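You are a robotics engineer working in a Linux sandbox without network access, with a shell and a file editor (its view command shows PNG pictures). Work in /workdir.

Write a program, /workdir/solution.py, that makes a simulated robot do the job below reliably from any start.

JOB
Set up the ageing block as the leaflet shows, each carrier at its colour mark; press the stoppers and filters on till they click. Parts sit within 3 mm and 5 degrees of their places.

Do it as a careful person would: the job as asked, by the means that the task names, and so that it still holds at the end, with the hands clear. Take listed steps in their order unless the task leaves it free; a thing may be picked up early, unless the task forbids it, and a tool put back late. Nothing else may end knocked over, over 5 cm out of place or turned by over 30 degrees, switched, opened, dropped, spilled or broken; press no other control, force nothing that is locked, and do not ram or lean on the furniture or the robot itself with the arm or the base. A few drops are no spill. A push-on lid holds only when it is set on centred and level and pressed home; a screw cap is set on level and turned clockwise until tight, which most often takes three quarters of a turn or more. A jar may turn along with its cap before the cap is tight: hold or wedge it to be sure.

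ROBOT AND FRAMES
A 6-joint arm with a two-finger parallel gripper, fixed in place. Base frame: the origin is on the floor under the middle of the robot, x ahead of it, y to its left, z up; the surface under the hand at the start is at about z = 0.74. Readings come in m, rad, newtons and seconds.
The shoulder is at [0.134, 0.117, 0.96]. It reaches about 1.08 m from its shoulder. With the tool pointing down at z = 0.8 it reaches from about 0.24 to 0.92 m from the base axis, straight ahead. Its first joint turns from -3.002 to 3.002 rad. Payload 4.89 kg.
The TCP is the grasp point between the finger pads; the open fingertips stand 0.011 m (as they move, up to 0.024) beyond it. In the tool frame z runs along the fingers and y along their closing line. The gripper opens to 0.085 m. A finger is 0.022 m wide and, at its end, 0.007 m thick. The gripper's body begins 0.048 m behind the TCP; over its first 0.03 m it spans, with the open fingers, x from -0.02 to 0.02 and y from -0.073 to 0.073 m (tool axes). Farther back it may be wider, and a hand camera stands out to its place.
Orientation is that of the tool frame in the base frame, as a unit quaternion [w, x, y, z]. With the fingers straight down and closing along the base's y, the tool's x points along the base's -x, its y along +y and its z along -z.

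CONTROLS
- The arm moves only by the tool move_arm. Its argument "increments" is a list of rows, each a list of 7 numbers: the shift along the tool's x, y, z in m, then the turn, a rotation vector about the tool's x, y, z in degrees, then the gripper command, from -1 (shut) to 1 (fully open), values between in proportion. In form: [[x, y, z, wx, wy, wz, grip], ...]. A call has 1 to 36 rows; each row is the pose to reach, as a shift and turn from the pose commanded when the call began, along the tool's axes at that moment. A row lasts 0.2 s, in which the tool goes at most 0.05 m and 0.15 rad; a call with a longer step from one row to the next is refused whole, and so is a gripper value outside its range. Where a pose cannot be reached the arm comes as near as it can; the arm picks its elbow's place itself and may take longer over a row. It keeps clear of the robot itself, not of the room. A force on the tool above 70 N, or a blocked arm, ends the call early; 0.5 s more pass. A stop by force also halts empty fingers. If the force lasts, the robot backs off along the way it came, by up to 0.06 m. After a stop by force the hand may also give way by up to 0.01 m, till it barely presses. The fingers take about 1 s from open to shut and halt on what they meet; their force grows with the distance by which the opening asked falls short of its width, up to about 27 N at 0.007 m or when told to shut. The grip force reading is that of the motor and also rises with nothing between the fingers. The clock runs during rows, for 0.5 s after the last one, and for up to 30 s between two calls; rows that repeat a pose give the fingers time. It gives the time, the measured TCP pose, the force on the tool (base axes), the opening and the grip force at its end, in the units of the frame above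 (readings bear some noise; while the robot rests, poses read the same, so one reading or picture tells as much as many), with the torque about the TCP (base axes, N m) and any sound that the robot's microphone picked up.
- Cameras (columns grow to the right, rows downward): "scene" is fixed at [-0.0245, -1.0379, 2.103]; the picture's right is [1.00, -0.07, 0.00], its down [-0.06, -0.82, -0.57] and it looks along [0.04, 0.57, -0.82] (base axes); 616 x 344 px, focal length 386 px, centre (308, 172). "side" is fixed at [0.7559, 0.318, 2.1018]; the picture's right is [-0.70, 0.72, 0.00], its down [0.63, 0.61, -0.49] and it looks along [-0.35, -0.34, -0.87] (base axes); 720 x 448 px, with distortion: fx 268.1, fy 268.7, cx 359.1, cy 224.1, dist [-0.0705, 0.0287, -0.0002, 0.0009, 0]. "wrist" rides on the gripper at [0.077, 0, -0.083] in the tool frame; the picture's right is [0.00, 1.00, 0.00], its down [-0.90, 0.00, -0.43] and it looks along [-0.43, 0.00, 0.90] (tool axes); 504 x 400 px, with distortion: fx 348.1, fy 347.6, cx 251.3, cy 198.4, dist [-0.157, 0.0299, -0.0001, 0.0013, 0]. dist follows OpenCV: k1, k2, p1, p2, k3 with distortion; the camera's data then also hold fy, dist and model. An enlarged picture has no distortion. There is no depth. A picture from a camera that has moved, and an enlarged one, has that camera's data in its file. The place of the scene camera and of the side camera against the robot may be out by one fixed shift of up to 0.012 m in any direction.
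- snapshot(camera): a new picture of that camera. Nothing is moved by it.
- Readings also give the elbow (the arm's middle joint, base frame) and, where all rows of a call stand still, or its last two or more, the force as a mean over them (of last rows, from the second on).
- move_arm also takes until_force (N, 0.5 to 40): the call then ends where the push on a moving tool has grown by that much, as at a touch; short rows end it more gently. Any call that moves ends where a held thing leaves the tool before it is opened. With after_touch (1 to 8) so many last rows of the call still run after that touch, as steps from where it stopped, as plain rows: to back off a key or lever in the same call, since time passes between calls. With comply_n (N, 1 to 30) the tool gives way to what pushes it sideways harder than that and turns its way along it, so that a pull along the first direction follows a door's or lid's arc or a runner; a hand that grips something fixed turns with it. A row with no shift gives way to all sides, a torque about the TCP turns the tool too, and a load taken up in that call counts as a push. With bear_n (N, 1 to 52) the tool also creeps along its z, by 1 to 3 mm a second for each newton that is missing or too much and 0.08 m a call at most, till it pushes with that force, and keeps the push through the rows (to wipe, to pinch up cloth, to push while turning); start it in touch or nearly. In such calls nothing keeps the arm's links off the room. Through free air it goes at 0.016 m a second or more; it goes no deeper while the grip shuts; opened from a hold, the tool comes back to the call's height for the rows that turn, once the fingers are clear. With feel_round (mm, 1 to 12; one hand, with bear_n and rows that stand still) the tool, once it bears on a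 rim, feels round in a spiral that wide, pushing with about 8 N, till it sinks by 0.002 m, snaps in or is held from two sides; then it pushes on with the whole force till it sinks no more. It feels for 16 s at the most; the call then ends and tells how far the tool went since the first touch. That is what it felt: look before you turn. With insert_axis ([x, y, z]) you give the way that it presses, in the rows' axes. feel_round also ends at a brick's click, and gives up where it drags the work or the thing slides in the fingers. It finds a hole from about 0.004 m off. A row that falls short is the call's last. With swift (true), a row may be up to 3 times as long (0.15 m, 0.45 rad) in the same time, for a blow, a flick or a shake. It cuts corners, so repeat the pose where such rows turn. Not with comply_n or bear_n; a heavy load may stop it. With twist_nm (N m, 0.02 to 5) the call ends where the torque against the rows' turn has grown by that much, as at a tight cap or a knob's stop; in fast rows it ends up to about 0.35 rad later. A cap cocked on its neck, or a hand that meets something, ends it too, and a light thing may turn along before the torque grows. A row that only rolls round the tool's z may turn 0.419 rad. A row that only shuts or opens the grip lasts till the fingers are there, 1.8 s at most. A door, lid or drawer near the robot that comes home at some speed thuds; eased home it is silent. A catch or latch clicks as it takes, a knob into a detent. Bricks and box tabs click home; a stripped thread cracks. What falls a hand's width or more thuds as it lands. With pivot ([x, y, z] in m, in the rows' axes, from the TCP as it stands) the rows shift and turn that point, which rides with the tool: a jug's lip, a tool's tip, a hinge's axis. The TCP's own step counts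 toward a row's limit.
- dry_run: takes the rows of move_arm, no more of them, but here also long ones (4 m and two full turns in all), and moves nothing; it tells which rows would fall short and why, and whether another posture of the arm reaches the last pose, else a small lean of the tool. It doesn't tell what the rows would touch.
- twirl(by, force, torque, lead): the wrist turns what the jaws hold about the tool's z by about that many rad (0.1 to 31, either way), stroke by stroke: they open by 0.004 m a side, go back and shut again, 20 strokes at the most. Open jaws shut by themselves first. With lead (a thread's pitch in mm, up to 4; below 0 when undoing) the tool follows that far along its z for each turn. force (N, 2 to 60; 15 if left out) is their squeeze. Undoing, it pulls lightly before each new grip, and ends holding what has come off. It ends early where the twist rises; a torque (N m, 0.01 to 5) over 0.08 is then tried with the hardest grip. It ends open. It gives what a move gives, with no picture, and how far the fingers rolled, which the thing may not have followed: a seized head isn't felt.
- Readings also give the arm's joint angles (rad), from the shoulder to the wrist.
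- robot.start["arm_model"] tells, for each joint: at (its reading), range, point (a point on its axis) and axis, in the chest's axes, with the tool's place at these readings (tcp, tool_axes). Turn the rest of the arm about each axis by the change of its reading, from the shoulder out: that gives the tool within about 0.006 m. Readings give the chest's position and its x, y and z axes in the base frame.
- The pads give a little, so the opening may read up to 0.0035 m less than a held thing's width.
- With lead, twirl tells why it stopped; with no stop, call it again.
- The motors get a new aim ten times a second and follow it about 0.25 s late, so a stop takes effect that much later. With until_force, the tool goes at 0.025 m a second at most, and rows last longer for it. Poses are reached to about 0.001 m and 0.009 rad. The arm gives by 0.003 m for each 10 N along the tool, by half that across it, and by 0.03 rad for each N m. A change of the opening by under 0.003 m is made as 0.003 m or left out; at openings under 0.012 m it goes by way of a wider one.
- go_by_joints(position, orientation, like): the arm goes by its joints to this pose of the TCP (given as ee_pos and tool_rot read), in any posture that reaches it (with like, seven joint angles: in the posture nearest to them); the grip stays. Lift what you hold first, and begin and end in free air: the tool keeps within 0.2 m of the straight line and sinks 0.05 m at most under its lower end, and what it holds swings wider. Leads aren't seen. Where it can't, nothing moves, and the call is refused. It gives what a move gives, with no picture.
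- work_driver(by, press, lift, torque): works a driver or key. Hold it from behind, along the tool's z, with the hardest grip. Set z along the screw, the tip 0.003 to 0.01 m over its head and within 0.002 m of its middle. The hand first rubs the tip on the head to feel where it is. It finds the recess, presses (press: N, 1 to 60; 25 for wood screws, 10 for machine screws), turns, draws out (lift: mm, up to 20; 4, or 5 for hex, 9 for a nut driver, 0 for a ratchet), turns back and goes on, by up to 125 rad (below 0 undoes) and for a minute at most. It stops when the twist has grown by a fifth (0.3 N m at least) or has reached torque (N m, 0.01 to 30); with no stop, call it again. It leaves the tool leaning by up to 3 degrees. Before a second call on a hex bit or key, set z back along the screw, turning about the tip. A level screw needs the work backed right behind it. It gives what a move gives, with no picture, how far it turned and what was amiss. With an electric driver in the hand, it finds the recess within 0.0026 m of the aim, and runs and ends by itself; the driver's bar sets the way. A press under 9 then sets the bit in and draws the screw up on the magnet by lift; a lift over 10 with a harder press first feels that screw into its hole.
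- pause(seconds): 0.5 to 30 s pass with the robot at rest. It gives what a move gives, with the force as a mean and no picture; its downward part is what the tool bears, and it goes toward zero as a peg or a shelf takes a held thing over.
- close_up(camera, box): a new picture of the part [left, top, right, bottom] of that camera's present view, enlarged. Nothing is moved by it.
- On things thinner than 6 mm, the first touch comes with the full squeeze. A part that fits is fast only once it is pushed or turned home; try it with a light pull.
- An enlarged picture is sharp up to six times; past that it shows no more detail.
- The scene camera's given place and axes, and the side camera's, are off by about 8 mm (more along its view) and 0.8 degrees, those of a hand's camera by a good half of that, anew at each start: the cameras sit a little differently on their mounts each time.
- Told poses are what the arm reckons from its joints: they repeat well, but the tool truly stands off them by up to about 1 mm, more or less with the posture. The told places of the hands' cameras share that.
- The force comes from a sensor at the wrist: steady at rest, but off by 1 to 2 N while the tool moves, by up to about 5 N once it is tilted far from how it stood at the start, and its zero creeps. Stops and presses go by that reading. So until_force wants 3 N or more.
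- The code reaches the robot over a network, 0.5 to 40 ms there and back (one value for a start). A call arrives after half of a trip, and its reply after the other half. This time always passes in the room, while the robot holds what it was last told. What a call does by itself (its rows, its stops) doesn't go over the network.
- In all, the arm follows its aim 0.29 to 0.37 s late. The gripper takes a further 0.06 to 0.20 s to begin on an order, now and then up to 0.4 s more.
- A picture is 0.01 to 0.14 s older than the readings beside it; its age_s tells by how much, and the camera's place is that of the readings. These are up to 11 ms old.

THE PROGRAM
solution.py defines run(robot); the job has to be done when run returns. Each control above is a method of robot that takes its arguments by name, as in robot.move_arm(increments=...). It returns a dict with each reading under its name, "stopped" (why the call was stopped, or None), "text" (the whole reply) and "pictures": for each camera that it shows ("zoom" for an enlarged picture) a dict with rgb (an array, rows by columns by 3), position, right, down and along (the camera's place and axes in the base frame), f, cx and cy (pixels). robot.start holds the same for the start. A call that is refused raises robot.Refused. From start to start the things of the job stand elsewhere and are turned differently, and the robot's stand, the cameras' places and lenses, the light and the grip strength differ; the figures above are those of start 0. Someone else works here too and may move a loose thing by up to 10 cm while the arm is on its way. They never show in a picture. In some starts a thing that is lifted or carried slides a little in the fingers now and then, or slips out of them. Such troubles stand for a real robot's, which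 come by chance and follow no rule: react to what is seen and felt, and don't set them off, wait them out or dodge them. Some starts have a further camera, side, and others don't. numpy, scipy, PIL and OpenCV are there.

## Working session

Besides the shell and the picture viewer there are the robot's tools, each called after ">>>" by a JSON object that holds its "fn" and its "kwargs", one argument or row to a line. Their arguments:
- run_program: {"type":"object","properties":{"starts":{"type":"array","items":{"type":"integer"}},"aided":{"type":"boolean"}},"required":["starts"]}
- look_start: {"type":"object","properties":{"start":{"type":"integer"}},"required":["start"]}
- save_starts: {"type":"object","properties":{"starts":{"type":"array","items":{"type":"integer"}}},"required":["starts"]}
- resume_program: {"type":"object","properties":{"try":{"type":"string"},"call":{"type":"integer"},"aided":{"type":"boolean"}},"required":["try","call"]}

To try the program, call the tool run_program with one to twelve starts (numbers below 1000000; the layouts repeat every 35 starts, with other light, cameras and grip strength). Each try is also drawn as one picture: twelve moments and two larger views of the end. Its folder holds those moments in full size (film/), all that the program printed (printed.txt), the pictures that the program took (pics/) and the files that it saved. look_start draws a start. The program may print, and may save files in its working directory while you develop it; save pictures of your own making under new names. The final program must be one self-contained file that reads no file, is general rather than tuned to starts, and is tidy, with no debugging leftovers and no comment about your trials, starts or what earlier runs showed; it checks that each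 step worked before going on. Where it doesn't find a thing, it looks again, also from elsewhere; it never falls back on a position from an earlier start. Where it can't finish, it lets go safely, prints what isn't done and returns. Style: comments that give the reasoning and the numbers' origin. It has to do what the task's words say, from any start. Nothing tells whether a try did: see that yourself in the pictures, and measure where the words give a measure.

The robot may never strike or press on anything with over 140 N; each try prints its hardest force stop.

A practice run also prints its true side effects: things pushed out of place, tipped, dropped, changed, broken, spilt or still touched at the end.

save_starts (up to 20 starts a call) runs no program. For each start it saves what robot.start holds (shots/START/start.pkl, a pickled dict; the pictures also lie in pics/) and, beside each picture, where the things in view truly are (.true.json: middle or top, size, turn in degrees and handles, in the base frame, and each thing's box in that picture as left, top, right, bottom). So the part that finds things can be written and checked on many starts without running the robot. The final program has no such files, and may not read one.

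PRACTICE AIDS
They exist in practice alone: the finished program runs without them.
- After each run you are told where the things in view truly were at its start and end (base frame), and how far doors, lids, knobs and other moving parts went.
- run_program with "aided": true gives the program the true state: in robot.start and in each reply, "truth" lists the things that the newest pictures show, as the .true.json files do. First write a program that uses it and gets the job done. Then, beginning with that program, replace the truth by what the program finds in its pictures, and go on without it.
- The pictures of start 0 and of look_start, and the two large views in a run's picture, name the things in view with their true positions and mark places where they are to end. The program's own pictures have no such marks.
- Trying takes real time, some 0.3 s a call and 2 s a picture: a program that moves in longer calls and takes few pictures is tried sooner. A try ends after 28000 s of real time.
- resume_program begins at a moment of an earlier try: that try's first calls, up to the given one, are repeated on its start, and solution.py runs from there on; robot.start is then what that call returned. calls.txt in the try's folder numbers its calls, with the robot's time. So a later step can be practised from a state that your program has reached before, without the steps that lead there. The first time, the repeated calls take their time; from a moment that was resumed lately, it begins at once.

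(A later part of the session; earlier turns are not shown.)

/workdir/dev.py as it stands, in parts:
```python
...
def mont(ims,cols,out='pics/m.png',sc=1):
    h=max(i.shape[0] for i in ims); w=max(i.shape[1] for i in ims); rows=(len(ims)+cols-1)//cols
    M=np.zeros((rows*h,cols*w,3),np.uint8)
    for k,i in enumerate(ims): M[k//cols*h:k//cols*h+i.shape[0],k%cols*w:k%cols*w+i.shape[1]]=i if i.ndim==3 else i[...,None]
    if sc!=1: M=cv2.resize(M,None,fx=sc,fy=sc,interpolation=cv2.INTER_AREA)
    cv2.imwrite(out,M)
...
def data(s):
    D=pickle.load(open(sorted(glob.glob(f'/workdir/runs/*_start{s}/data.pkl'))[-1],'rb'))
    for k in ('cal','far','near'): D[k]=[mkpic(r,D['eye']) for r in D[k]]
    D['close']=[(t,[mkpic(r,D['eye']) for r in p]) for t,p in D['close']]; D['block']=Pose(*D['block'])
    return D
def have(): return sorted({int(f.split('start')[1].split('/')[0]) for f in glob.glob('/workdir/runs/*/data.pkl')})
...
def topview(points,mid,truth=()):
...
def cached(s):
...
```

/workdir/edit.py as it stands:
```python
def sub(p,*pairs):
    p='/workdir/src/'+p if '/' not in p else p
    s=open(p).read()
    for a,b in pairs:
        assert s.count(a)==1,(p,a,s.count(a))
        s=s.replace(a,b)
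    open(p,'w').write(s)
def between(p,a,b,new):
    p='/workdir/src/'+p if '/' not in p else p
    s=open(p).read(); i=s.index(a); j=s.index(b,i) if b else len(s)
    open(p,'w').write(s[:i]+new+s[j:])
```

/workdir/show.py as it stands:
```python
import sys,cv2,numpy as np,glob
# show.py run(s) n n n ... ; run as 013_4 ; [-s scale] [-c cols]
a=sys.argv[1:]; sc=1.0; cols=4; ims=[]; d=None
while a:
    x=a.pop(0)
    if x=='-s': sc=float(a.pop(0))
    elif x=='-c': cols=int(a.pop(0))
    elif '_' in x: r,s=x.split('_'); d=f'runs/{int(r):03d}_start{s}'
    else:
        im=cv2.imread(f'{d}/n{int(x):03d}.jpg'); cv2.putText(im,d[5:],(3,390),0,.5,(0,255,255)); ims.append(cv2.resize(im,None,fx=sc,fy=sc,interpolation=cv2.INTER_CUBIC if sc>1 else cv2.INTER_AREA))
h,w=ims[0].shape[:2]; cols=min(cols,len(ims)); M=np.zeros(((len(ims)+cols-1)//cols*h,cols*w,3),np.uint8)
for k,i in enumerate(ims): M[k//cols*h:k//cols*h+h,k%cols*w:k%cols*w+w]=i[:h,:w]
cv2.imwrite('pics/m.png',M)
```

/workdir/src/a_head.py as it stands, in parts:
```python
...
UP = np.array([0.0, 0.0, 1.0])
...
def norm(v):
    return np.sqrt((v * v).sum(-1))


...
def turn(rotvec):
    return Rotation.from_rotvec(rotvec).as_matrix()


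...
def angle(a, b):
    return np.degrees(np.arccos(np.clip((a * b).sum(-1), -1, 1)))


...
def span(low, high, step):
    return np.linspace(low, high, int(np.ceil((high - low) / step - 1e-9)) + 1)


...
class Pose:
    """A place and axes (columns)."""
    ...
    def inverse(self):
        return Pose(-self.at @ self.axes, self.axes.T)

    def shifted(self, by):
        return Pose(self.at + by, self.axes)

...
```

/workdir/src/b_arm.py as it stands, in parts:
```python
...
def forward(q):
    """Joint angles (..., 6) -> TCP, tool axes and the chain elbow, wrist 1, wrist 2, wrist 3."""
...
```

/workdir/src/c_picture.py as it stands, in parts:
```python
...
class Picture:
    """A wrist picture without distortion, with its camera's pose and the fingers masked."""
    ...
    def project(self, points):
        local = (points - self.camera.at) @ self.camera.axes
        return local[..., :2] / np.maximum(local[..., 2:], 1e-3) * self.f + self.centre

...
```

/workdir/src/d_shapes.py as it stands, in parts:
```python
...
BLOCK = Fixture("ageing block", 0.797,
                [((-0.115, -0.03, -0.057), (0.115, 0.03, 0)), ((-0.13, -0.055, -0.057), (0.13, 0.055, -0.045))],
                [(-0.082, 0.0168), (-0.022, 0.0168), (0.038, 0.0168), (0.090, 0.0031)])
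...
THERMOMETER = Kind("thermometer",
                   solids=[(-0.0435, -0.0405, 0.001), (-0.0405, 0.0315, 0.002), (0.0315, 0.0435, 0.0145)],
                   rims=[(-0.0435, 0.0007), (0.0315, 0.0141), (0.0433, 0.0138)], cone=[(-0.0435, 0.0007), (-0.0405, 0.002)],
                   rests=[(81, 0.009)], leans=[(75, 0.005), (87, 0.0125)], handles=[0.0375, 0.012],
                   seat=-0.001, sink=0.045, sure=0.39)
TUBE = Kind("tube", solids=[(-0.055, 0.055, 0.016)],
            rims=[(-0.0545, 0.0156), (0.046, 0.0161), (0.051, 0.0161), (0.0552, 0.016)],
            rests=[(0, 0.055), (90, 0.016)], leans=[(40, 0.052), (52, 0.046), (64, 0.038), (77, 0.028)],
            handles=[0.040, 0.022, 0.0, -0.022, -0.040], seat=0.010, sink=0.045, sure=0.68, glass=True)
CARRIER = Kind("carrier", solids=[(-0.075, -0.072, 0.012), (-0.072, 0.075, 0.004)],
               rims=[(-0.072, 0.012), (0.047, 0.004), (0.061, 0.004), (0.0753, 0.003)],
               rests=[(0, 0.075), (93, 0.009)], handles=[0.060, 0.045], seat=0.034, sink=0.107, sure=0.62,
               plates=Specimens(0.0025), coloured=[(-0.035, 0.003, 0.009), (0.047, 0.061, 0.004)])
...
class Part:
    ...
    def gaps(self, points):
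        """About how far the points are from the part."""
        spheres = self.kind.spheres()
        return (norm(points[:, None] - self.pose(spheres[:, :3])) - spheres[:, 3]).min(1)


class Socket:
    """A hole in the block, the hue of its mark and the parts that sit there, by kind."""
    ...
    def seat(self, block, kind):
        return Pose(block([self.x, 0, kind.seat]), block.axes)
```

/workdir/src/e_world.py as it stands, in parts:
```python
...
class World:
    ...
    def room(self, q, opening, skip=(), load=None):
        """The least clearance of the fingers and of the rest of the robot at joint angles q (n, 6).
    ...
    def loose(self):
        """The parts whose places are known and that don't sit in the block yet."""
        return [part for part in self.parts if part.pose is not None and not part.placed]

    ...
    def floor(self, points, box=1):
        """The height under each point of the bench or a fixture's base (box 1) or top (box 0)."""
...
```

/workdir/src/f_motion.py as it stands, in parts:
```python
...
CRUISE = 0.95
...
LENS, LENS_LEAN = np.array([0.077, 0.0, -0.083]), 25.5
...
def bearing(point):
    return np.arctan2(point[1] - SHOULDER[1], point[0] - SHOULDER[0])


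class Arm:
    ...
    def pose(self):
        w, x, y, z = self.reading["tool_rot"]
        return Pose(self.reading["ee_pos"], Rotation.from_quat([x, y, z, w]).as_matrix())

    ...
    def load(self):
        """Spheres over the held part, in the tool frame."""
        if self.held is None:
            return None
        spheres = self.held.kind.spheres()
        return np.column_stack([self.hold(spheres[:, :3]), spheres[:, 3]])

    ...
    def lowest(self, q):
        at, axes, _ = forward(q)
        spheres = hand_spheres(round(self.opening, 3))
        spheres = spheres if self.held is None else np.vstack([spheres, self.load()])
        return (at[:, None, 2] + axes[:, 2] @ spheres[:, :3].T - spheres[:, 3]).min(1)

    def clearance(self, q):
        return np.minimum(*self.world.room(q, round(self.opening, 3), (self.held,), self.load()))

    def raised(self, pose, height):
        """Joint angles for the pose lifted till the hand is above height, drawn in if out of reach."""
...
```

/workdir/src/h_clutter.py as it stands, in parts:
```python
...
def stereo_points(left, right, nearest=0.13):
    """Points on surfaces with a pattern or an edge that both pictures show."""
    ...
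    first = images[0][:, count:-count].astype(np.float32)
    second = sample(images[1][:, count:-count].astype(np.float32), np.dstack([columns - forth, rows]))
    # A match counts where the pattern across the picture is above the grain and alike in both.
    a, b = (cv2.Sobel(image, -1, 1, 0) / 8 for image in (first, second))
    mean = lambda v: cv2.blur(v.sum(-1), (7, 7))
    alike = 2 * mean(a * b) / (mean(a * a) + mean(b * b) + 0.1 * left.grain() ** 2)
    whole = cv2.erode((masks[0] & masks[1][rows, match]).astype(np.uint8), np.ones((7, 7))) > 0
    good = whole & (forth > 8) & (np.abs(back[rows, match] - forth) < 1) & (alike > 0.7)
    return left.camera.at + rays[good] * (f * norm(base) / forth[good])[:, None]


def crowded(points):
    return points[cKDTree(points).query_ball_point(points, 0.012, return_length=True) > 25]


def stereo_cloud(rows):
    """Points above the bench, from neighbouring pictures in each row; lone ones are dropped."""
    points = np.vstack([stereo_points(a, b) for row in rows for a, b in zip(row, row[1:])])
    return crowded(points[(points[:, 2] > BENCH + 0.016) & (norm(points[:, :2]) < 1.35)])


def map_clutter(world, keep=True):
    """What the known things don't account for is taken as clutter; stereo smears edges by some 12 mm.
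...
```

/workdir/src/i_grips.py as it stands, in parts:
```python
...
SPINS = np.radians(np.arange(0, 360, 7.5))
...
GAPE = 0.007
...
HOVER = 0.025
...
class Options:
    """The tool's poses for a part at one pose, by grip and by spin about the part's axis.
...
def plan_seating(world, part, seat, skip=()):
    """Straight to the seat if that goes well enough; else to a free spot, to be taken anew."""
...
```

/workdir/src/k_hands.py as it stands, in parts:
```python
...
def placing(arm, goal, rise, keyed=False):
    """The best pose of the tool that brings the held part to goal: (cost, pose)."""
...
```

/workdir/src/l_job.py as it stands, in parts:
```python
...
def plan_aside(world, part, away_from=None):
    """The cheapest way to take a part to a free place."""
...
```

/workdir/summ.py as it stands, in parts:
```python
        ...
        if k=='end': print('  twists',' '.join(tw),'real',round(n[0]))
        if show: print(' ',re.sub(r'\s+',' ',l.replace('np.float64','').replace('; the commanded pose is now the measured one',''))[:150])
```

```bash
cd /workdir && cat > t.py <<'EOF'
from dev import *
w,c=cached(14); w.cloud=c; map_clutter(w)
for i,p in enumerate(w.parts): print(i,p,p.pose.at,round(angle(p.pose.axis,UP)))
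tube=[p for p in w.parts if p.kind is TUBE and p.pose.at[2]<.77][0]
B=w.fixtures[BLOCK]; seat=Socket('',.038).seat(B,TUBE)
for k,p in enumerate([p for p in w.parts if p.kind is TUBE and p is not tube]): p.pose=Socket('',(-.082,-.022)[k]).seat(B,TUBE); p.placed=True
t0=time.time(); print(plan_seating(w,tube,seat).cost, plan_aside(w,tube).cost,time.time()-t0)
near=sorted(w.loose(),key=lambda o:norm(o.pose.at-tube.pose.at))[1:6]
for o in near: print(o,o.pose.at,plan_seating(w,tube,seat,(o,)).cost,plan_aside(w,o,tube.pose.at).cost)
print(plan_seating(w,tube,seat,near).cost)
cv2.imwrite('pics/m.png',topview(c,bearing(B.at),data(14)['truth']))
EOF
python3 t.py; python3 show.py -c 3 -s 0.8 22_14 16 17 18 58 59 60
```

```text
0 filter [ 0.6013 -0.5327  0.7607] 1
1 carrier [ 0.7343 -0.4963  0.823 ] 0
2 carrier [ 0.744  -0.4265  0.8233] 0
3 thermometer [ 0.8513 -0.4226  0.7493] 81
4 carrier [ 0.7535 -0.3573  0.8233] 0
5 filter [ 0.939  -0.4526  0.7523] 1
6 filter [ 0.8487 -0.3349  0.7524] 1
7 tube [ 0.6416 -0.1683  0.7957] 0
8 stopper [ 0.6291 -0.1042  0.7536] 0
9 stopper [0.6025 0.0205 0.7543] 0
10 tube [0.8813 0.0769 0.755 ] 91
11 stopper [0.8347 0.111  0.7539] 0
12 tube [0.6029 0.1296 0.7956] 0
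inf inf 2.973823308944702
stopper [0.8347 0.111  0.7539] 7.390082356007499 inf
stopper [0.6025 0.0205 0.7543] inf 0.0060455467269737604
stopper [ 0.6291 -0.1042  0.7536] inf 0.007286734133405482
filter [ 0.8487 -0.3349  0.7524] inf 0.009769783487401621
carrier [ 0.7535 -0.3573  0.8233] inf 0.006589040298465129
7.390082356007499
```

```bash
cd /workdir && cat > t.py <<'EOF'
from dev import *
D=data(14); ims=[]
for t,P in D['close']:
    if abs(t['centre'][0]-.86)<.04 and abs(t['centre'][1]-.09)<.04: ims+=[p.rgb[:,:,::-1] for p in P]
ims+=[p.rgb[:,:,::-1] for p in D['far'][1:3]]
mont(ims,3,sc=.9)
EOF
python3 t.py
```

```text
(no output)
```

View /workdir/pics/m.png

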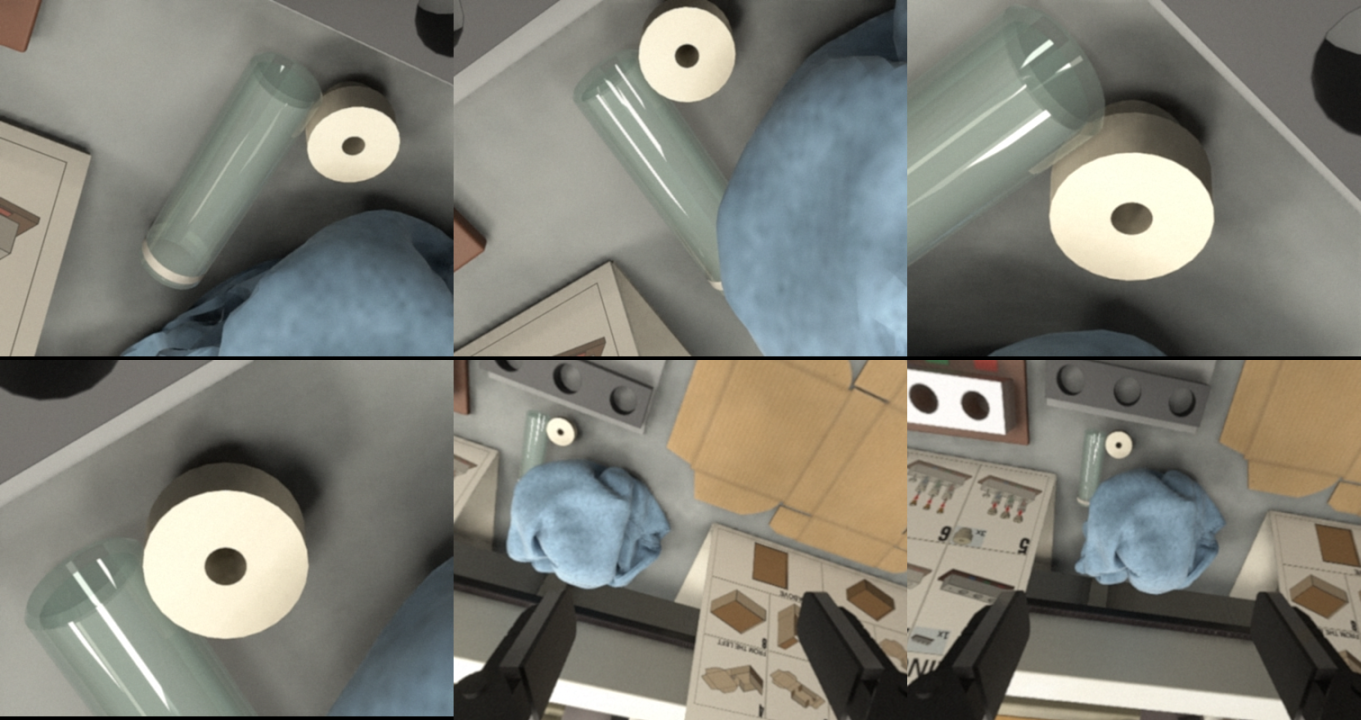

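```bash
cd /workdir && cat > t.py <<'EOF'
from dev import *
w,c=cached(14); w.cloud=c; map_clutter(w)
for part in (w.parts[11],w.parts[10]):
    o=Options(w,part,part.pose,.05); R=[]
    for g,grip in enumerate(o.grips):
        sp=np.flatnonzero(np.isfinite(o.cost[g]))
        if not len(sp): continue
        q,ab=o.q[g,sp],o.above[g,sp]; way=np.vstack([q+s*(ab-q) for s in (0,.4,1)])
        f,r=(x.reshape(3,-1).min(0) for x in w.room(way,grip.width+2*GAPE,o.skip))
        cl=w.clutter; w.clutter=None
        f0,r0=(x.reshape(3,-1).min(0) for x in w.room(way,grip.width+2*GAPE,o.skip)); w.clutter=cl
        for k,s in enumerate(sp): R.append((min(f[k]-.0012,r[k]-.005),f[k],r[k],f0[k],r0[k],grip.lean or 0,np.degrees(SPINS[s]),angle(o.axes[g,s,:,2],-UP),grip.cost))
    R=np.array(R); print(part)
    for row in R[np.argsort(-R[:,0])[:6]]: print((row*[1000]*1)[:5].round(1),row[5:].round(1))
    K=R[(R[:,3]>.0012)&(R[:,4]>.005)]; print(' known things ok:',len(K))
    for row in K[np.argsort(-np.minimum(K[:,1],K[:,2]))[:6]]: print((row*[1000]*1)[:5].round(1),row[5:].round(1))
EOF
python3 t.py
```

```text
stopper
[-0.2  1.   9.4  1.1  9.4] [-37.5 337.5  37.6   1.7]
[-0.2  1.  32.   1.1 32. ] [ 37.5 157.5  37.6   1.7]
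[-0.8  0.4 31.5  1.1 31.5] [ 37.5 157.5  37.6   0.8]
[-0.8  0.4  8.7  1.1  8.7] [-37.5 337.5  37.6   0.8]
[-0.9  0.3 22.7  1.6 22.7] [-30.  337.5  30.1   1.7]
[-0.9  0.3 32.   1.6 32. ] [ 30.  157.5  30.1   1.7]
 known things ok: 3748
[-0.9  0.3 22.7  1.6 22.7] [-30.  337.5  30.1   1.7]
[-0.9  0.3 32.   1.6 32. ] [ 30.  157.5  30.1   1.7]
[-1.1  0.1 20.4  2.1 20.4] [ 45.  165.   45.1   1.8]
[-1.2 -0.  17.2  4.8 17.2] [-30.  345.   30.1   1.7]
[-1.2 -0.  16.7  4.8 16.7] [-30.  345.   30.1   0.8]
[-1.2 -0.  21.9  2.2 32. ] [ 22.5 157.5  22.6   0.8]
tube
[-0.3  0.9 14.9  0.9 32. ] [-90.   30.   30.    1.5]
[-1.   0.2 30.3  0.2 32. ] [-90.   30.   30.    1.7]
[-1.1  0.1 30.   0.1 32. ] [-97.5  30.   30.6   1.8]
[-1.2  0.  15.   0.  32. ] [-82.5  30.   31.1   2. ]
[-1.3 -0.1 15.8 -0.1 32. ] [-90.   22.5  22.5   1.5]
[-2.2 -1.  32.  -1.  32. ] [-97.5  30.   30.6   2. ]
 known things ok: 324
[-3.8 -2.6 26.8  1.9 32. ] [-105.    22.5   26.2    2.2]
[-4.6 -3.4 14.8  3.  14.8] [-120.    15.    32.2    2. ]
[-7.1 -5.9 16.4  6.7 16.4] [-120.     7.5   29.8    2. ]
[-8.1 -6.9 23.1  4.2 30.6] [-112.5   15.    25.9    2.2]
[-8.5 -7.3 13.9  3.2 32. ] [-97.5  22.5  23.3   1.6]
[-9.2 -8.  14.2  4.6 14.2] [-120.     7.5   29.8    0.8]
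```

```bash
cd /workdir && cat >> dev.py <<'EOF'
def fake_arm(w,tool,opening=.085):
    a=Arm.__new__(Arm); a.world=w; a.eye=np.zeros(6); a.asked=opening; a.held=a.hold=a.grip=None
    q=inverse(tool.at,tool.axes)[0]; x,y,z,ww=Rotation.from_matrix(tool.axes).as_quat()
    a.reading={'ee_pos':tool.at,'tool_rot':[ww,x,y,z],'joint angles':np.insert(q,2,0),'opening':opening}
    return a
EOF
cat > t.py <<'EOF'
from dev import *
w,c=cached(18); w.cloud=c; map_clutter(w); B=w.fixtures[BLOCK]; X=BLOCK.holes[:,0]
def put(p,k): p.pose=Socket('',X[k]).seat(B,p.kind); p.placed=True
for k,p in enumerate([p for p in w.parts if p.kind is TUBE]): put(p,k)
put([p for p in w.parts if p.kind is THERMOMETER][0],3)
C=sorted([p for p in w.parts if p.kind is CARRIER],key=lambda p:p.pose.at[1]); put(C[1],0); part=C[0]
seat=Socket('',X[1]).seat(B,CARRIER); plan=plan_seating(w,part,seat); print(plan.cost,plan.grip.lean,plan.pick.at,plan.pick.axis,plan.drop.at,plan.drop.axis)
a=fake_arm(w,plan.pick.shifted(.05*UP),.008); a.held,a.grip,a.hold=part,plan.grip,plan.grip.hold; part.pose=None
cost,tool=placing(a,seat,CARRIER.sink+HOVER,True); goal=tool.shifted((CARRIER.sink+HOVER)*UP); print(cost,goal.at,goal.axis)
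start,end=inverse(a.pose.at,a.pose.axes)[0],inverse(goal.at,goal.axes)[0]; print(start,end); ends=a.clearance(np.array([start,end])); print(ends)
for height in (0.0, CRUISE, CRUISE + 0.06, CRUISE + 0.12, CRUISE + 0.2):
    corners = [start, a.raised(a.pose, height), a.raised(goal, height), end]
    legs = [x + (b - x) * span(0, 1, 0.015 / max(np.abs(b - x) @ [1, 1, 0.7, 0.3, 0.3, 0.15], 0.015))[1:, None] for x, b in zip(corners, corners[1:])]
    path=np.vstack(legs); at=forward(path)[0]
    wanted = np.minimum(0.03, np.minimum(ends[0] - 0.003 + 0.1 * norm(at - at[0]), ends[1] - 0.003 + 0.1 * norm(at - at[-1])))
    sh=wanted-a.clearance(path); print(height,sh.max(),at[sh.argmax()],a.lowest(legs[1]).min(),forward(corners[1])[0],forward(corners[2])[0], inverse(*forward(corners[1])[:2])[1],inverse(*forward(corners[2])[:2])[1])
EOF
python3 t.py
```

```text
0.135670030815996 -7.5 [ 0.8065 -0.5407  0.895 ] [ 0.0966 -0.0899 -0.9913] [ 0.792  -0.1808  0.9026] [ 0.0865 -0.0977 -0.9914]
1.2201941397134122 [ 0.7931 -0.1805  1.0346] [-0.0079 -0.1303 -0.9914]
[-0.7736  1.1716  0.2803  1.5842  1.5676 -0.0033] [-0.3796  0.6218  1.0385  1.7015  1.6951  1.2496]
[0.009  0.0155]
0.0 0.012067774836938525 [ 0.8159 -0.247   1.0237] 0.7893573580362053 [ 0.8065 -0.5407  0.945 ] [ 0.7931 -0.1805  1.0346] True True
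0.95 -0.0020000000000000018 [ 0.7987 -0.3575  1.1113] 0.9500000000000002 [ 0.7579 -0.5055  1.1067] [ 0.7931 -0.1805  1.1067] True True
1.01 -0.0020000000000000018 [ 0.7369 -0.4569  1.1669] 1.01 [ 0.7255 -0.4821  1.1667] [ 0.7931 -0.1805  1.1667] True True
1.0699999999999998 -0.0020000000000000018 [ 0.7221 -0.4823  1.1739] 1.0693730166537936 [ 0.6931 -0.4586  1.2267] [ 0.7931 -0.1805  1.2267] True True
1.15 -0.0020000000000000018 [ 0.7224 -0.4872  1.1777] 1.1498320044593475 [ 0.6445 -0.4234  1.3067] [ 0.7154 -0.1614  1.3067] True True
```

```bash
cd /workdir && grep -E "plan|candidate|gone" runs/022_start18/log.txt | cut -c1-120; ls runs/022_start18/pics | wc -l; ls runs/022_start18/pics | head -8; cat runs/022_start18/pics/$(ls runs/022_start18/pics | sed -n 5p); grep -n "snapshot" runs/022_start18/calls.txt | awk '{print $1,$2,$3}' | tr '\n' ';' | cut -c1-1500
```

```text
86 candidate carrier 0.6388 [ 0.807 -0.402  0.824] 
106 candidate carrier 0.7157 [ 0.808 -0.472  0.824] 
115 candidate carrier 0.591 [ 0.807 -0.542  0.824] 
123 candidate filter 1.085 [ 0.633 -0.502  0.753] 
133 candidate filter 1.062 [ 0.876 -0.395  0.753] 
154 candidate stopper 1.101 [ 0.677 -0.22   0.755] 
164 candidate stopper 1.243 [ 0.634 -0.004  0.755] 
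173 candidate stopper 1.016 [ 0.882 -0.029  0.757] 
182 candidate tube 0.8939 [ 0.644 -0.057  0.795] 
240 candidate thermometer 0.4504 [ 0.637 -0.65   0.749] 
261 plan thermometer 3.594 True -37.5 43.78 37.5 
315 candidate thermometer 0.5124 [ 0.636 -0.651  0.749] 
348 plan thermometer 3.357 True -30 48.89 30 
404 plan tube 0.002453 True 0 0.08917 5.051e-06 
456 plan tube 1.526 True -30 29.95 30 
504 plan tube 1.577 True -30 29.99 30 
554 plan carrier 0.04189 True 0 0.04909 5.123e-06 
610 plan carrier 1.534 True -30 29.91 30 
641 plan carrier 1.546 True -30 30.02 30 
672 plan carrier 1.545 True -30 29.98 30 
704 plan carrier 1.544 True -30 29.97 30 
734 plan carrier 1.545 True -30 29.99 30 
766 plan carrier 1.699 True -30 30 30 
819 plan stopper 0.1132 True 0 0.2721 5.051e-06 
888 plan stopper 1.867 True -22.5 22.41 22.5 
950 plan filter 0.00418 True 0 0.2075 5.051e-06 
1004 plan filter 1.622 True -30 29.89 30 
394
000_scene.json
000_scene.png
000_side.json
000_side.png
000_wrist.json
000_wrist.png
002_wrist.json
002_wrist.png
{"position": [0.4738, -0.2181, 1.1285], "right": [0.0, 1.0, -0.0019], "down": [0.9025, 0.0008, 0.4306], "along": [0.4306, -0.0017, -0.9025], "f": 348.1, "cx": 251.3, "cy": 198.4, "fy": 347.6, "dist": [-0.157, 0.0299, -0.0001, 0.0013, 0], "model": "radial", "age_s": 0.091}2:2 1.9 s;4:4 6.0 s;6:6 7.7 s;8:8 9.4 s;10:10 11.1 s;12:12 12.8 s;14:14 14.5 s;16:16 16.2 s;18:18 17.9 s;20:20 19.6 s;22:22 21.7 s;24:24 23.2 s;26:26 24.7 s;28:28 26.2 s;30:30 27.7 s;32:32 29.2 s;34:34 30.7 s;50:50 60.8 s;52:52 62.5 s;54:54 64.2 s;56:56 66.0 s;58:58 67.6 s;60:60 69.3 s;62:62 71.0 s;64:64 72.7 s;66:66 74.5 s;68:68 76.5 s;70:70 78.0 s;72:72 79.5 s;74:74 81.0 s;76:76 82.5 s;78:78 84.0 s;80:80 85.5 s;146:146 290.7 s;148:148 292.4 s;150:150 294.1 s;152:152 295.8 s;154:154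 297.5 s;156:156 299.2 s;158:158 300.9 s;160:160 302.6 s;162:162 304.3 s;164:164 306.4 s;166:166 307.9 s;168:168 309.4 s;170:170 310.9 s;172:172 312.4 s;174:174 313.9 s;176:176 315.4 s;
```

```bash
cd /workdir && cat >> dev.py <<'EOF'
def runpic(d,n,eye,opening=.085):
    f=glob.glob(f'{d}/pics/{n:03d}_*.json')[0]; j=json.load(open(f)); j['rgb']=cv2.imread(f[:-5]+'.png')[:,:,::-1]
    cam=Pose(j['position'],np.column_stack([j['right'],j['down'],j['along']]))
    tool=cam*Pose(LENS,turn([0,-np.radians(LENS_LEAN),0])@turn(np.pi/2*UP)).inverse()
    return Picture(j,tool,opening,eye)
EOF
cat > t.py <<'EOF'
from dev import *
D=data(18); w,c=cached(18); B=w.fixtures[BLOCK]
ims=[]
for n0,op in ((50,.085),(146,0.0)):
    P=[runpic('runs/022_start18',n,D['eye'],op) for n in range(n0,n0+32,2)]
    c=stereo_cloud([P[:9],P[9:]]); ims.append(topview(c,bearing(B.at),D['truth'])[40:260])
    if op==0: ims+=[cv2.resize(p.rgb[:,:,::-1],None,fx=.55,fy=.55) for p in (P[4],P[12])]
mont(ims,2,sc=1.3)
EOF
python3 t.py; sed -n 136,146p runs/022_start18/calls.txt | cut -c1-200
```

```text
136 261.3 s close_up
137 264.7 s move_arm
138 269.0 s move_arm
139 269.0 s close_up
140 271.9 s move_arm
141 273.8 s move_arm
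142 273.8 s close_up
143 276.2 s move_arm
144 283.4 s move_arm
145 290.7 s move_arm
146 290.7 s snapshotTraceback (most recent call last):
  File "/workdir/t.py", line 5, in <module>
    P=[runpic('runs/022_start18',n,D['eye'],op) for n in range(n0,n0+32,2)]
       ~~~~~~^^^^^^^^^^^^^^^^^^^^^^^^^^^^^^^^^^
  File "/workdir/dev.py", line 71, in runpic
    f=glob.glob(f'{d}/pics/{n:03d}_*.json')[0]; j=json.load(open(f)); j['rgb']=cv2.imread(f[:-5]+'.png')[:,:,::-1]
      ~~~~~~~~~~~~~~~~~~~~~~~~~~~~~~~~~~~~~^^^
IndexError: list index out of range
```

View /workdir/pics/m.png

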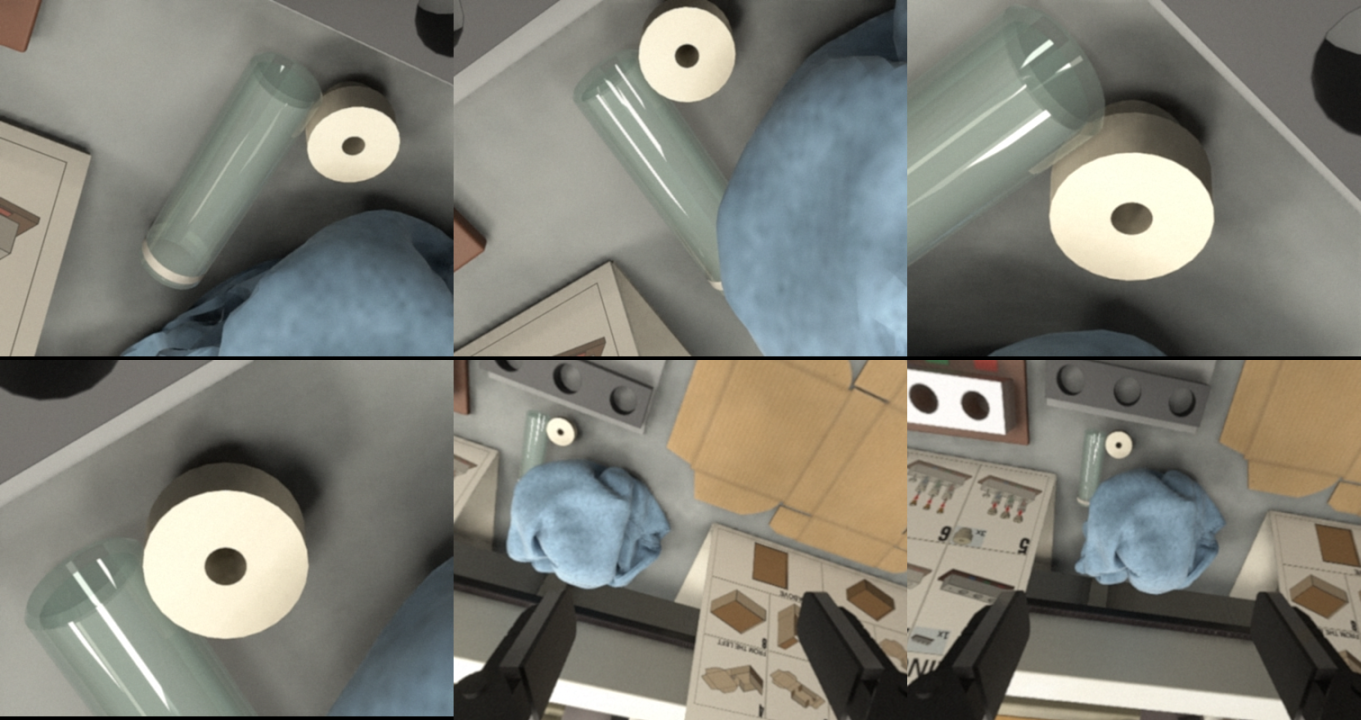

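```bash
cd /workdir && ls runs/022_start18/pics | grep wrist.png | tr '\n' ' '
```

```text
000_wrist.png 002_wrist.png 005_wrist.png 007_wrist.png 009_wrist.png 012_wrist.png 014_wrist.png 016_wrist.png 019_wrist.png 021_wrist.png 023_wrist.png 026_wrist.png 028_wrist.png 030_wrist.png 032_wrist.png 035_wrist.png 037_wrist.png 039_wrist.png 058_wrist.png 061_wrist.png 063_wrist.png 065_wrist.png 068_wrist.png 070_wrist.png 072_wrist.png 075_wrist.png 077_wrist.png 079_wrist.png 082_wrist.png 084_wrist.png 086_wrist.png 088_wrist.png 091_wrist.png 093_wrist.png 174_wrist.png 176_wrist.png 178_wrist.png 180_wrist.png 182_wrist.png 185_wrist.png 187_wrist.png 189_wrist.png 191_wrist.png 193_wrist.png 195_wrist.png 197_wrist.png 199_wrist.png 201_wrist.png 203_wrist.png 206_wrist.png 
```

```bash
cd /workdir && cat >> dev.py <<'EOF'
def wrist_numbers(d): return sorted(int(os.path.basename(f).split('_')[0]) for f in glob.glob(f'{d}/pics/*_wrist.png'))
EOF
cat > t.py <<'EOF'
from dev import *
D=data(18); w,c=cached(18); B=w.fixtures[BLOCK]; d='runs/022_start18'; N=wrist_numbers(d)
ims=[]
for ns,op in ((N[-32:-16],.085),(N[-16:],0.0)):
    P=[runpic(d,n,D['eye'],op) for n in ns]
    c=stereo_cloud([P[:9],P[9:]]); ims.append(topview(c,bearing(B.at),D['truth'])[40:260])
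    if op==0: ims+=[cv2.resize(p.rgb[:,:,::-1]*(.6+.4*p.open[...,None]),None,fx=.55,fy=.55) for p in (P[4],P[12])]
mont([ims[k] for k in (0,2,1,3)],2,sc=1.3)
EOF
python3 t.py
```

```text
(no output)
```

View /workdir/pics/m.png

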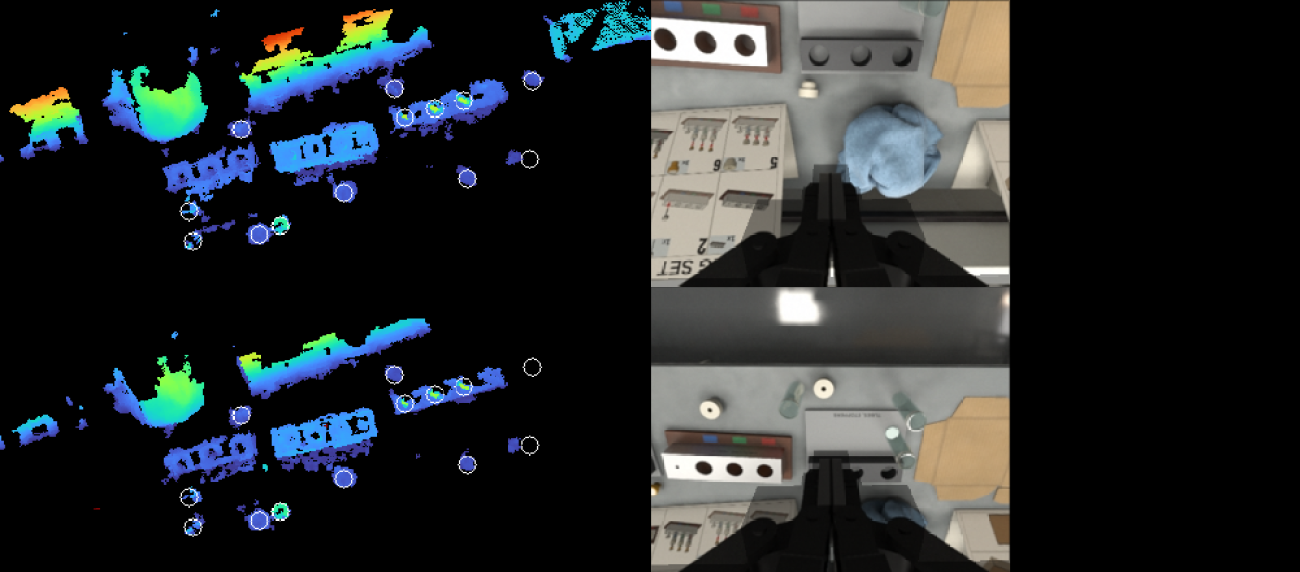

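```bash
cd /workdir && cat > t.py <<'EOF'
from dev import *
D=data(18); w,c=cached(18); B=w.fixtures[BLOCK]; d='runs/022_start18'; N=wrist_numbers(d)
for op in (0.0,0.003):
  P=[runpic(d,n,D['eye'],op) for n in N[-16:]]
  for row in (P[:9],P[9:]):
    for k,(a,b) in enumerate(zip(row,row[1:])):
        p=stereo_points(a,b); p=crowded(p[(p[:,2]>.9)&(p[:,0]<.93)&(np.abs(p[:,1]+.2)<.16)]) if len(p) else p
        if len(p): print(op,k,len(p),p.mean(0),p.std(0),a.project(p).mean(0))
EOF
python3 t.py; sed -n 143,147p runs/022_start18/calls.txt; grep -A3 "^276" runs/022_start18/log.txt | cut -c1-200
```

```text
0.0 5 73 [ 0.8055 -0.2114  1.0746] [0.0016 0.0012 0.0026] [ 96.2305 253.0685]
0.003 5 51 [ 0.8058 -0.2114  1.0747] [0.0011 0.0012 0.0018] [ 96.3979 253.5803]
143 276.2 s move_arm
144 283.4 s move_arm
145 290.7 s move_arm
146 290.7 s snapshot
147 292.4 s move_arm
276 TROUBLE the thermometer didn't come up (stopped in row 2: the held thing left the tool; the commanded pose is now the measured one) 
315 candidate thermometer 0.5124 [ 0.636 -0.651  0.749] 
337 inspect thermometer 0.5565 [ 0.637 -0.65   0.749] 79.57 0.002355 
348 inspect thermometer 0.5387 [ 0.637 -0.65   0.748] 78.57 0.001754 
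```

```bash
cd /workdir && cat > e.py <<'EOF'
from edit import *
sub('h_clutter.py',('''    return left.camera.at + rays[good] * (f * norm(base) / forth[good])[:, None]
''','''    depth = f * norm(base) / np.maximum(forth, 1)
    # Near points are thinned out evenly, or a speck of false matches would pass for a surface.
    good &= (0.7549 * rows + 0.5698 * columns) % 1 < (depth / 0.38) ** 2
    return left.camera.at + rays[good] * depth[good, None]
'''))
EOF
python3 e.py; cat > t.py <<'EOF'
from dev import *
def blobs(w,c):
    rest=crowded(c[w.gaps(c,within=.02)>.014]); rest=rest[rest[:,2]>.80]
    cells=np.floor((rest[:,:2]-w.corner[:2])/.008).astype(int); m=np.zeros((300,400),bool); m[tuple(cells.T)]=1
    lab,n=ndimage.label(ndimage.binary_dilation(m,iterations=3)); L=lab[tuple(cells.T)]
    P=np.array([p.pose.at for p in w.parts]+[w.fixtures[BLOCK].at]); out=[]
    for k in range(1,n+1):
        p=rest[L==k]
        if len(p)<400 and norm(p.mean(0)[:2]-P[:,:2]).min()<.15: out.append((len(p),*p.mean(0).round(2).tolist()))
    return out
for s in have()[int(sys.argv[1])::2]:
    D=data(s); w,c=cached(s); c2=stereo_cloud([D['far'],D['near']])
    T=[]
    for cc in (c,c2):
        w.cloud=cc; map_clutter(w); T.append(w.clutter)
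    L=[t for t in D['truth'] if 'leaflet' in t['name'] and 'ageing' in t['name']]
    tops=[round(.74+.008*(t<0).sum(2)[:200,120:190].max(),3) for t in T]
    print(s,blobs(w,c),'->',blobs(w,c2),tops,[(t<0).sum()//100 for t in T],flush=True)
EOF
export OMP_NUM_THREADS=1 OPENBLAS_NUM_THREADS=1; (python3 t.py 0 > o0 & python3 t.py 1 > o1; wait); cat o0 o1 | sed 's/np.float64//g;s/np.int64//g' | sort -n
```

```text
0 [] -> [] [(1.012), (1.012)] [(383), (383)]
1 [] -> [] [(1.012), (1.012)] [(348), (348)]
2 [(14, 0.83, -0.11, 0.81)] -> [(14, 0.83, -0.11, 0.81)] [(0.996), (0.996)] [(315), (315)]
3 [(30, 0.48, -0.18, 1.03)] -> [] [(1.036), (1.012)] [(426), (423)]
4 [(137, 0.72, 0.15, 0.81)] -> [(137, 0.72, 0.15, 0.81)] [(0.98), (0.98)] [(424), (424)]
5 [] -> [] [(1.004), (1.004)] [(349), (349)]
6 [(54, 0.76, 0.1, 1.01)] -> [] [(1.02), (0.996)] [(314), (312)]
7 [] -> [] [(1.004), (1.004)] [(419), (419)]
8 [] -> [] [(0.988), (0.988)] [(475), (474)]
9 [] -> [] [(1.004), (1.004)] [(302), (302)]
10 [(3, 0.66, -0.4, 0.8), (76, 0.72, 0.24, 1.01)] -> [(3, 0.66, -0.4, 0.8)] [(1.004), (1.004)] [(315), (314)]
11 [(236, 0.74, -0.22, 0.81)] -> [(206, 0.74, -0.22, 0.81)] [(1.004), (1.004)] [(387), (387)]
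12 [(92, 0.81, -0.24, 0.81)] -> [(92, 0.81, -0.24, 0.81)] [(0.996), (0.996)] [(308), (308)]
13 [(33, 0.44, 0.29, 0.82), (70, 0.48, 0.55, 1.05), (1, 0.68, 0.37, 0.8)] -> [(30, 0.44, 0.29, 0.82), (1, 0.68, 0.37, 0.8)] [(0.836), (0.836)] [(358), (356)]
14 [] -> [] [(1.004), (1.004)] [(355), (355)]
15 [] -> [] [(1.004), (1.004)] [(479), (478)]
16 [(59, 0.55, 0.07, 0.81), (40, 0.74, 0.27, 0.81)] -> [(29, 0.55, 0.06, 0.81), (34, 0.74, 0.27, 0.81)] [(0.988), (0.988)] [(555), (551)]
17 [(152, 0.77, -0.26, 0.81)] -> [(152, 0.77, -0.26, 0.81)] [(1.004), (1.004)] [(332), (332)]
18 [(9, 0.82, -0.59, 0.8)] -> [(9, 0.82, -0.59, 0.8)] [(1.004), (1.004)] [(307), (307)]
19 [] -> [] [(1.004), (1.004)] [(329), (329)]
20 [] -> [] [(1.004), (1.004)] [(345), (345)]
21 [(4, 0.81, -0.37, 0.8)] -> [(4, 0.81, -0.37, 0.8)] [(1.004), (1.004)] [(367), (367)]
22 [(32, 0.8, -0.07, 0.81), (49, 0.86, -0.23, 0.81)] -> [(32, 0.8, -0.07, 0.81), (49, 0.86, -0.23, 0.81)] [(1.004), (1.004)] [(360), (360)]
23 [(115, 0.6, -0.33, 0.81), (32, 0.67, -0.24, 0.81), (26, 0.73, -0.28, 0.82), (36, 0.73, -0.19, 0.9)] -> [(115, 0.6, -0.33, 0.81), (32, 0.67, -0.24, 0.81), (42, 0.7, -0.4, 0.99)] [(1.004), (1.004)] [(551), (547)]
24 [(61, 0.76, -0.14, 0.83)] -> [(46, 0.76, -0.14, 0.83)] [(1.012), (1.012)] [(399), (399)]
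25 [] -> [] [(0.996), (0.996)] [(314), (314)]
26 [] -> [] [(1.012), (1.012)] [(393), (392)]
27 [] -> [] [(0.74), (0.74)] [(227), (226)]
28 [] -> [] [(0.996), (0.996)] [(317), (317)]
29 [] -> [] [(1.004), (1.004)] [(388), (388)]
30 [(79, 0.92, -0.74, 0.81)] -> [(79, 0.92, -0.74, 0.81)] [(0.996), (0.996)] [(304), (304)]
31 [] -> [] [(1.004), (1.004)] [(422), (421)]
32 [(313, 1.16, -0.25, 0.85)] -> [(313, 1.16, -0.25, 0.85)] [(1.004), (1.004)] [(357), (357)]
33 [] -> [] [(0.74), (0.74)] [(252), (252)]
34 [(30, 0.75, -0.23, 0.81)] -> [(30, 0.75, -0.23, 0.81)] [(1.004), (1.004)] [(326), (326)]
```

```bash
cd /workdir && cat > t.py <<'EOF'
from dev import *
ims=[]
for s in (23,16):
    D=data(s); w,c=cached(s); B=w.fixtures[BLOCK]; c2=stereo_cloud([D['far'],D['near']])
    ims+=[topview(c2,bearing(B.at),D['truth'])[20:300],cv2.resize(D['near'][3].rgb[:,:,::-1],None,fx=.7,fy=.7)]
mont(ims,2,sc=1.3)
EOF
python3 t.py
```

```text
(no output)
```

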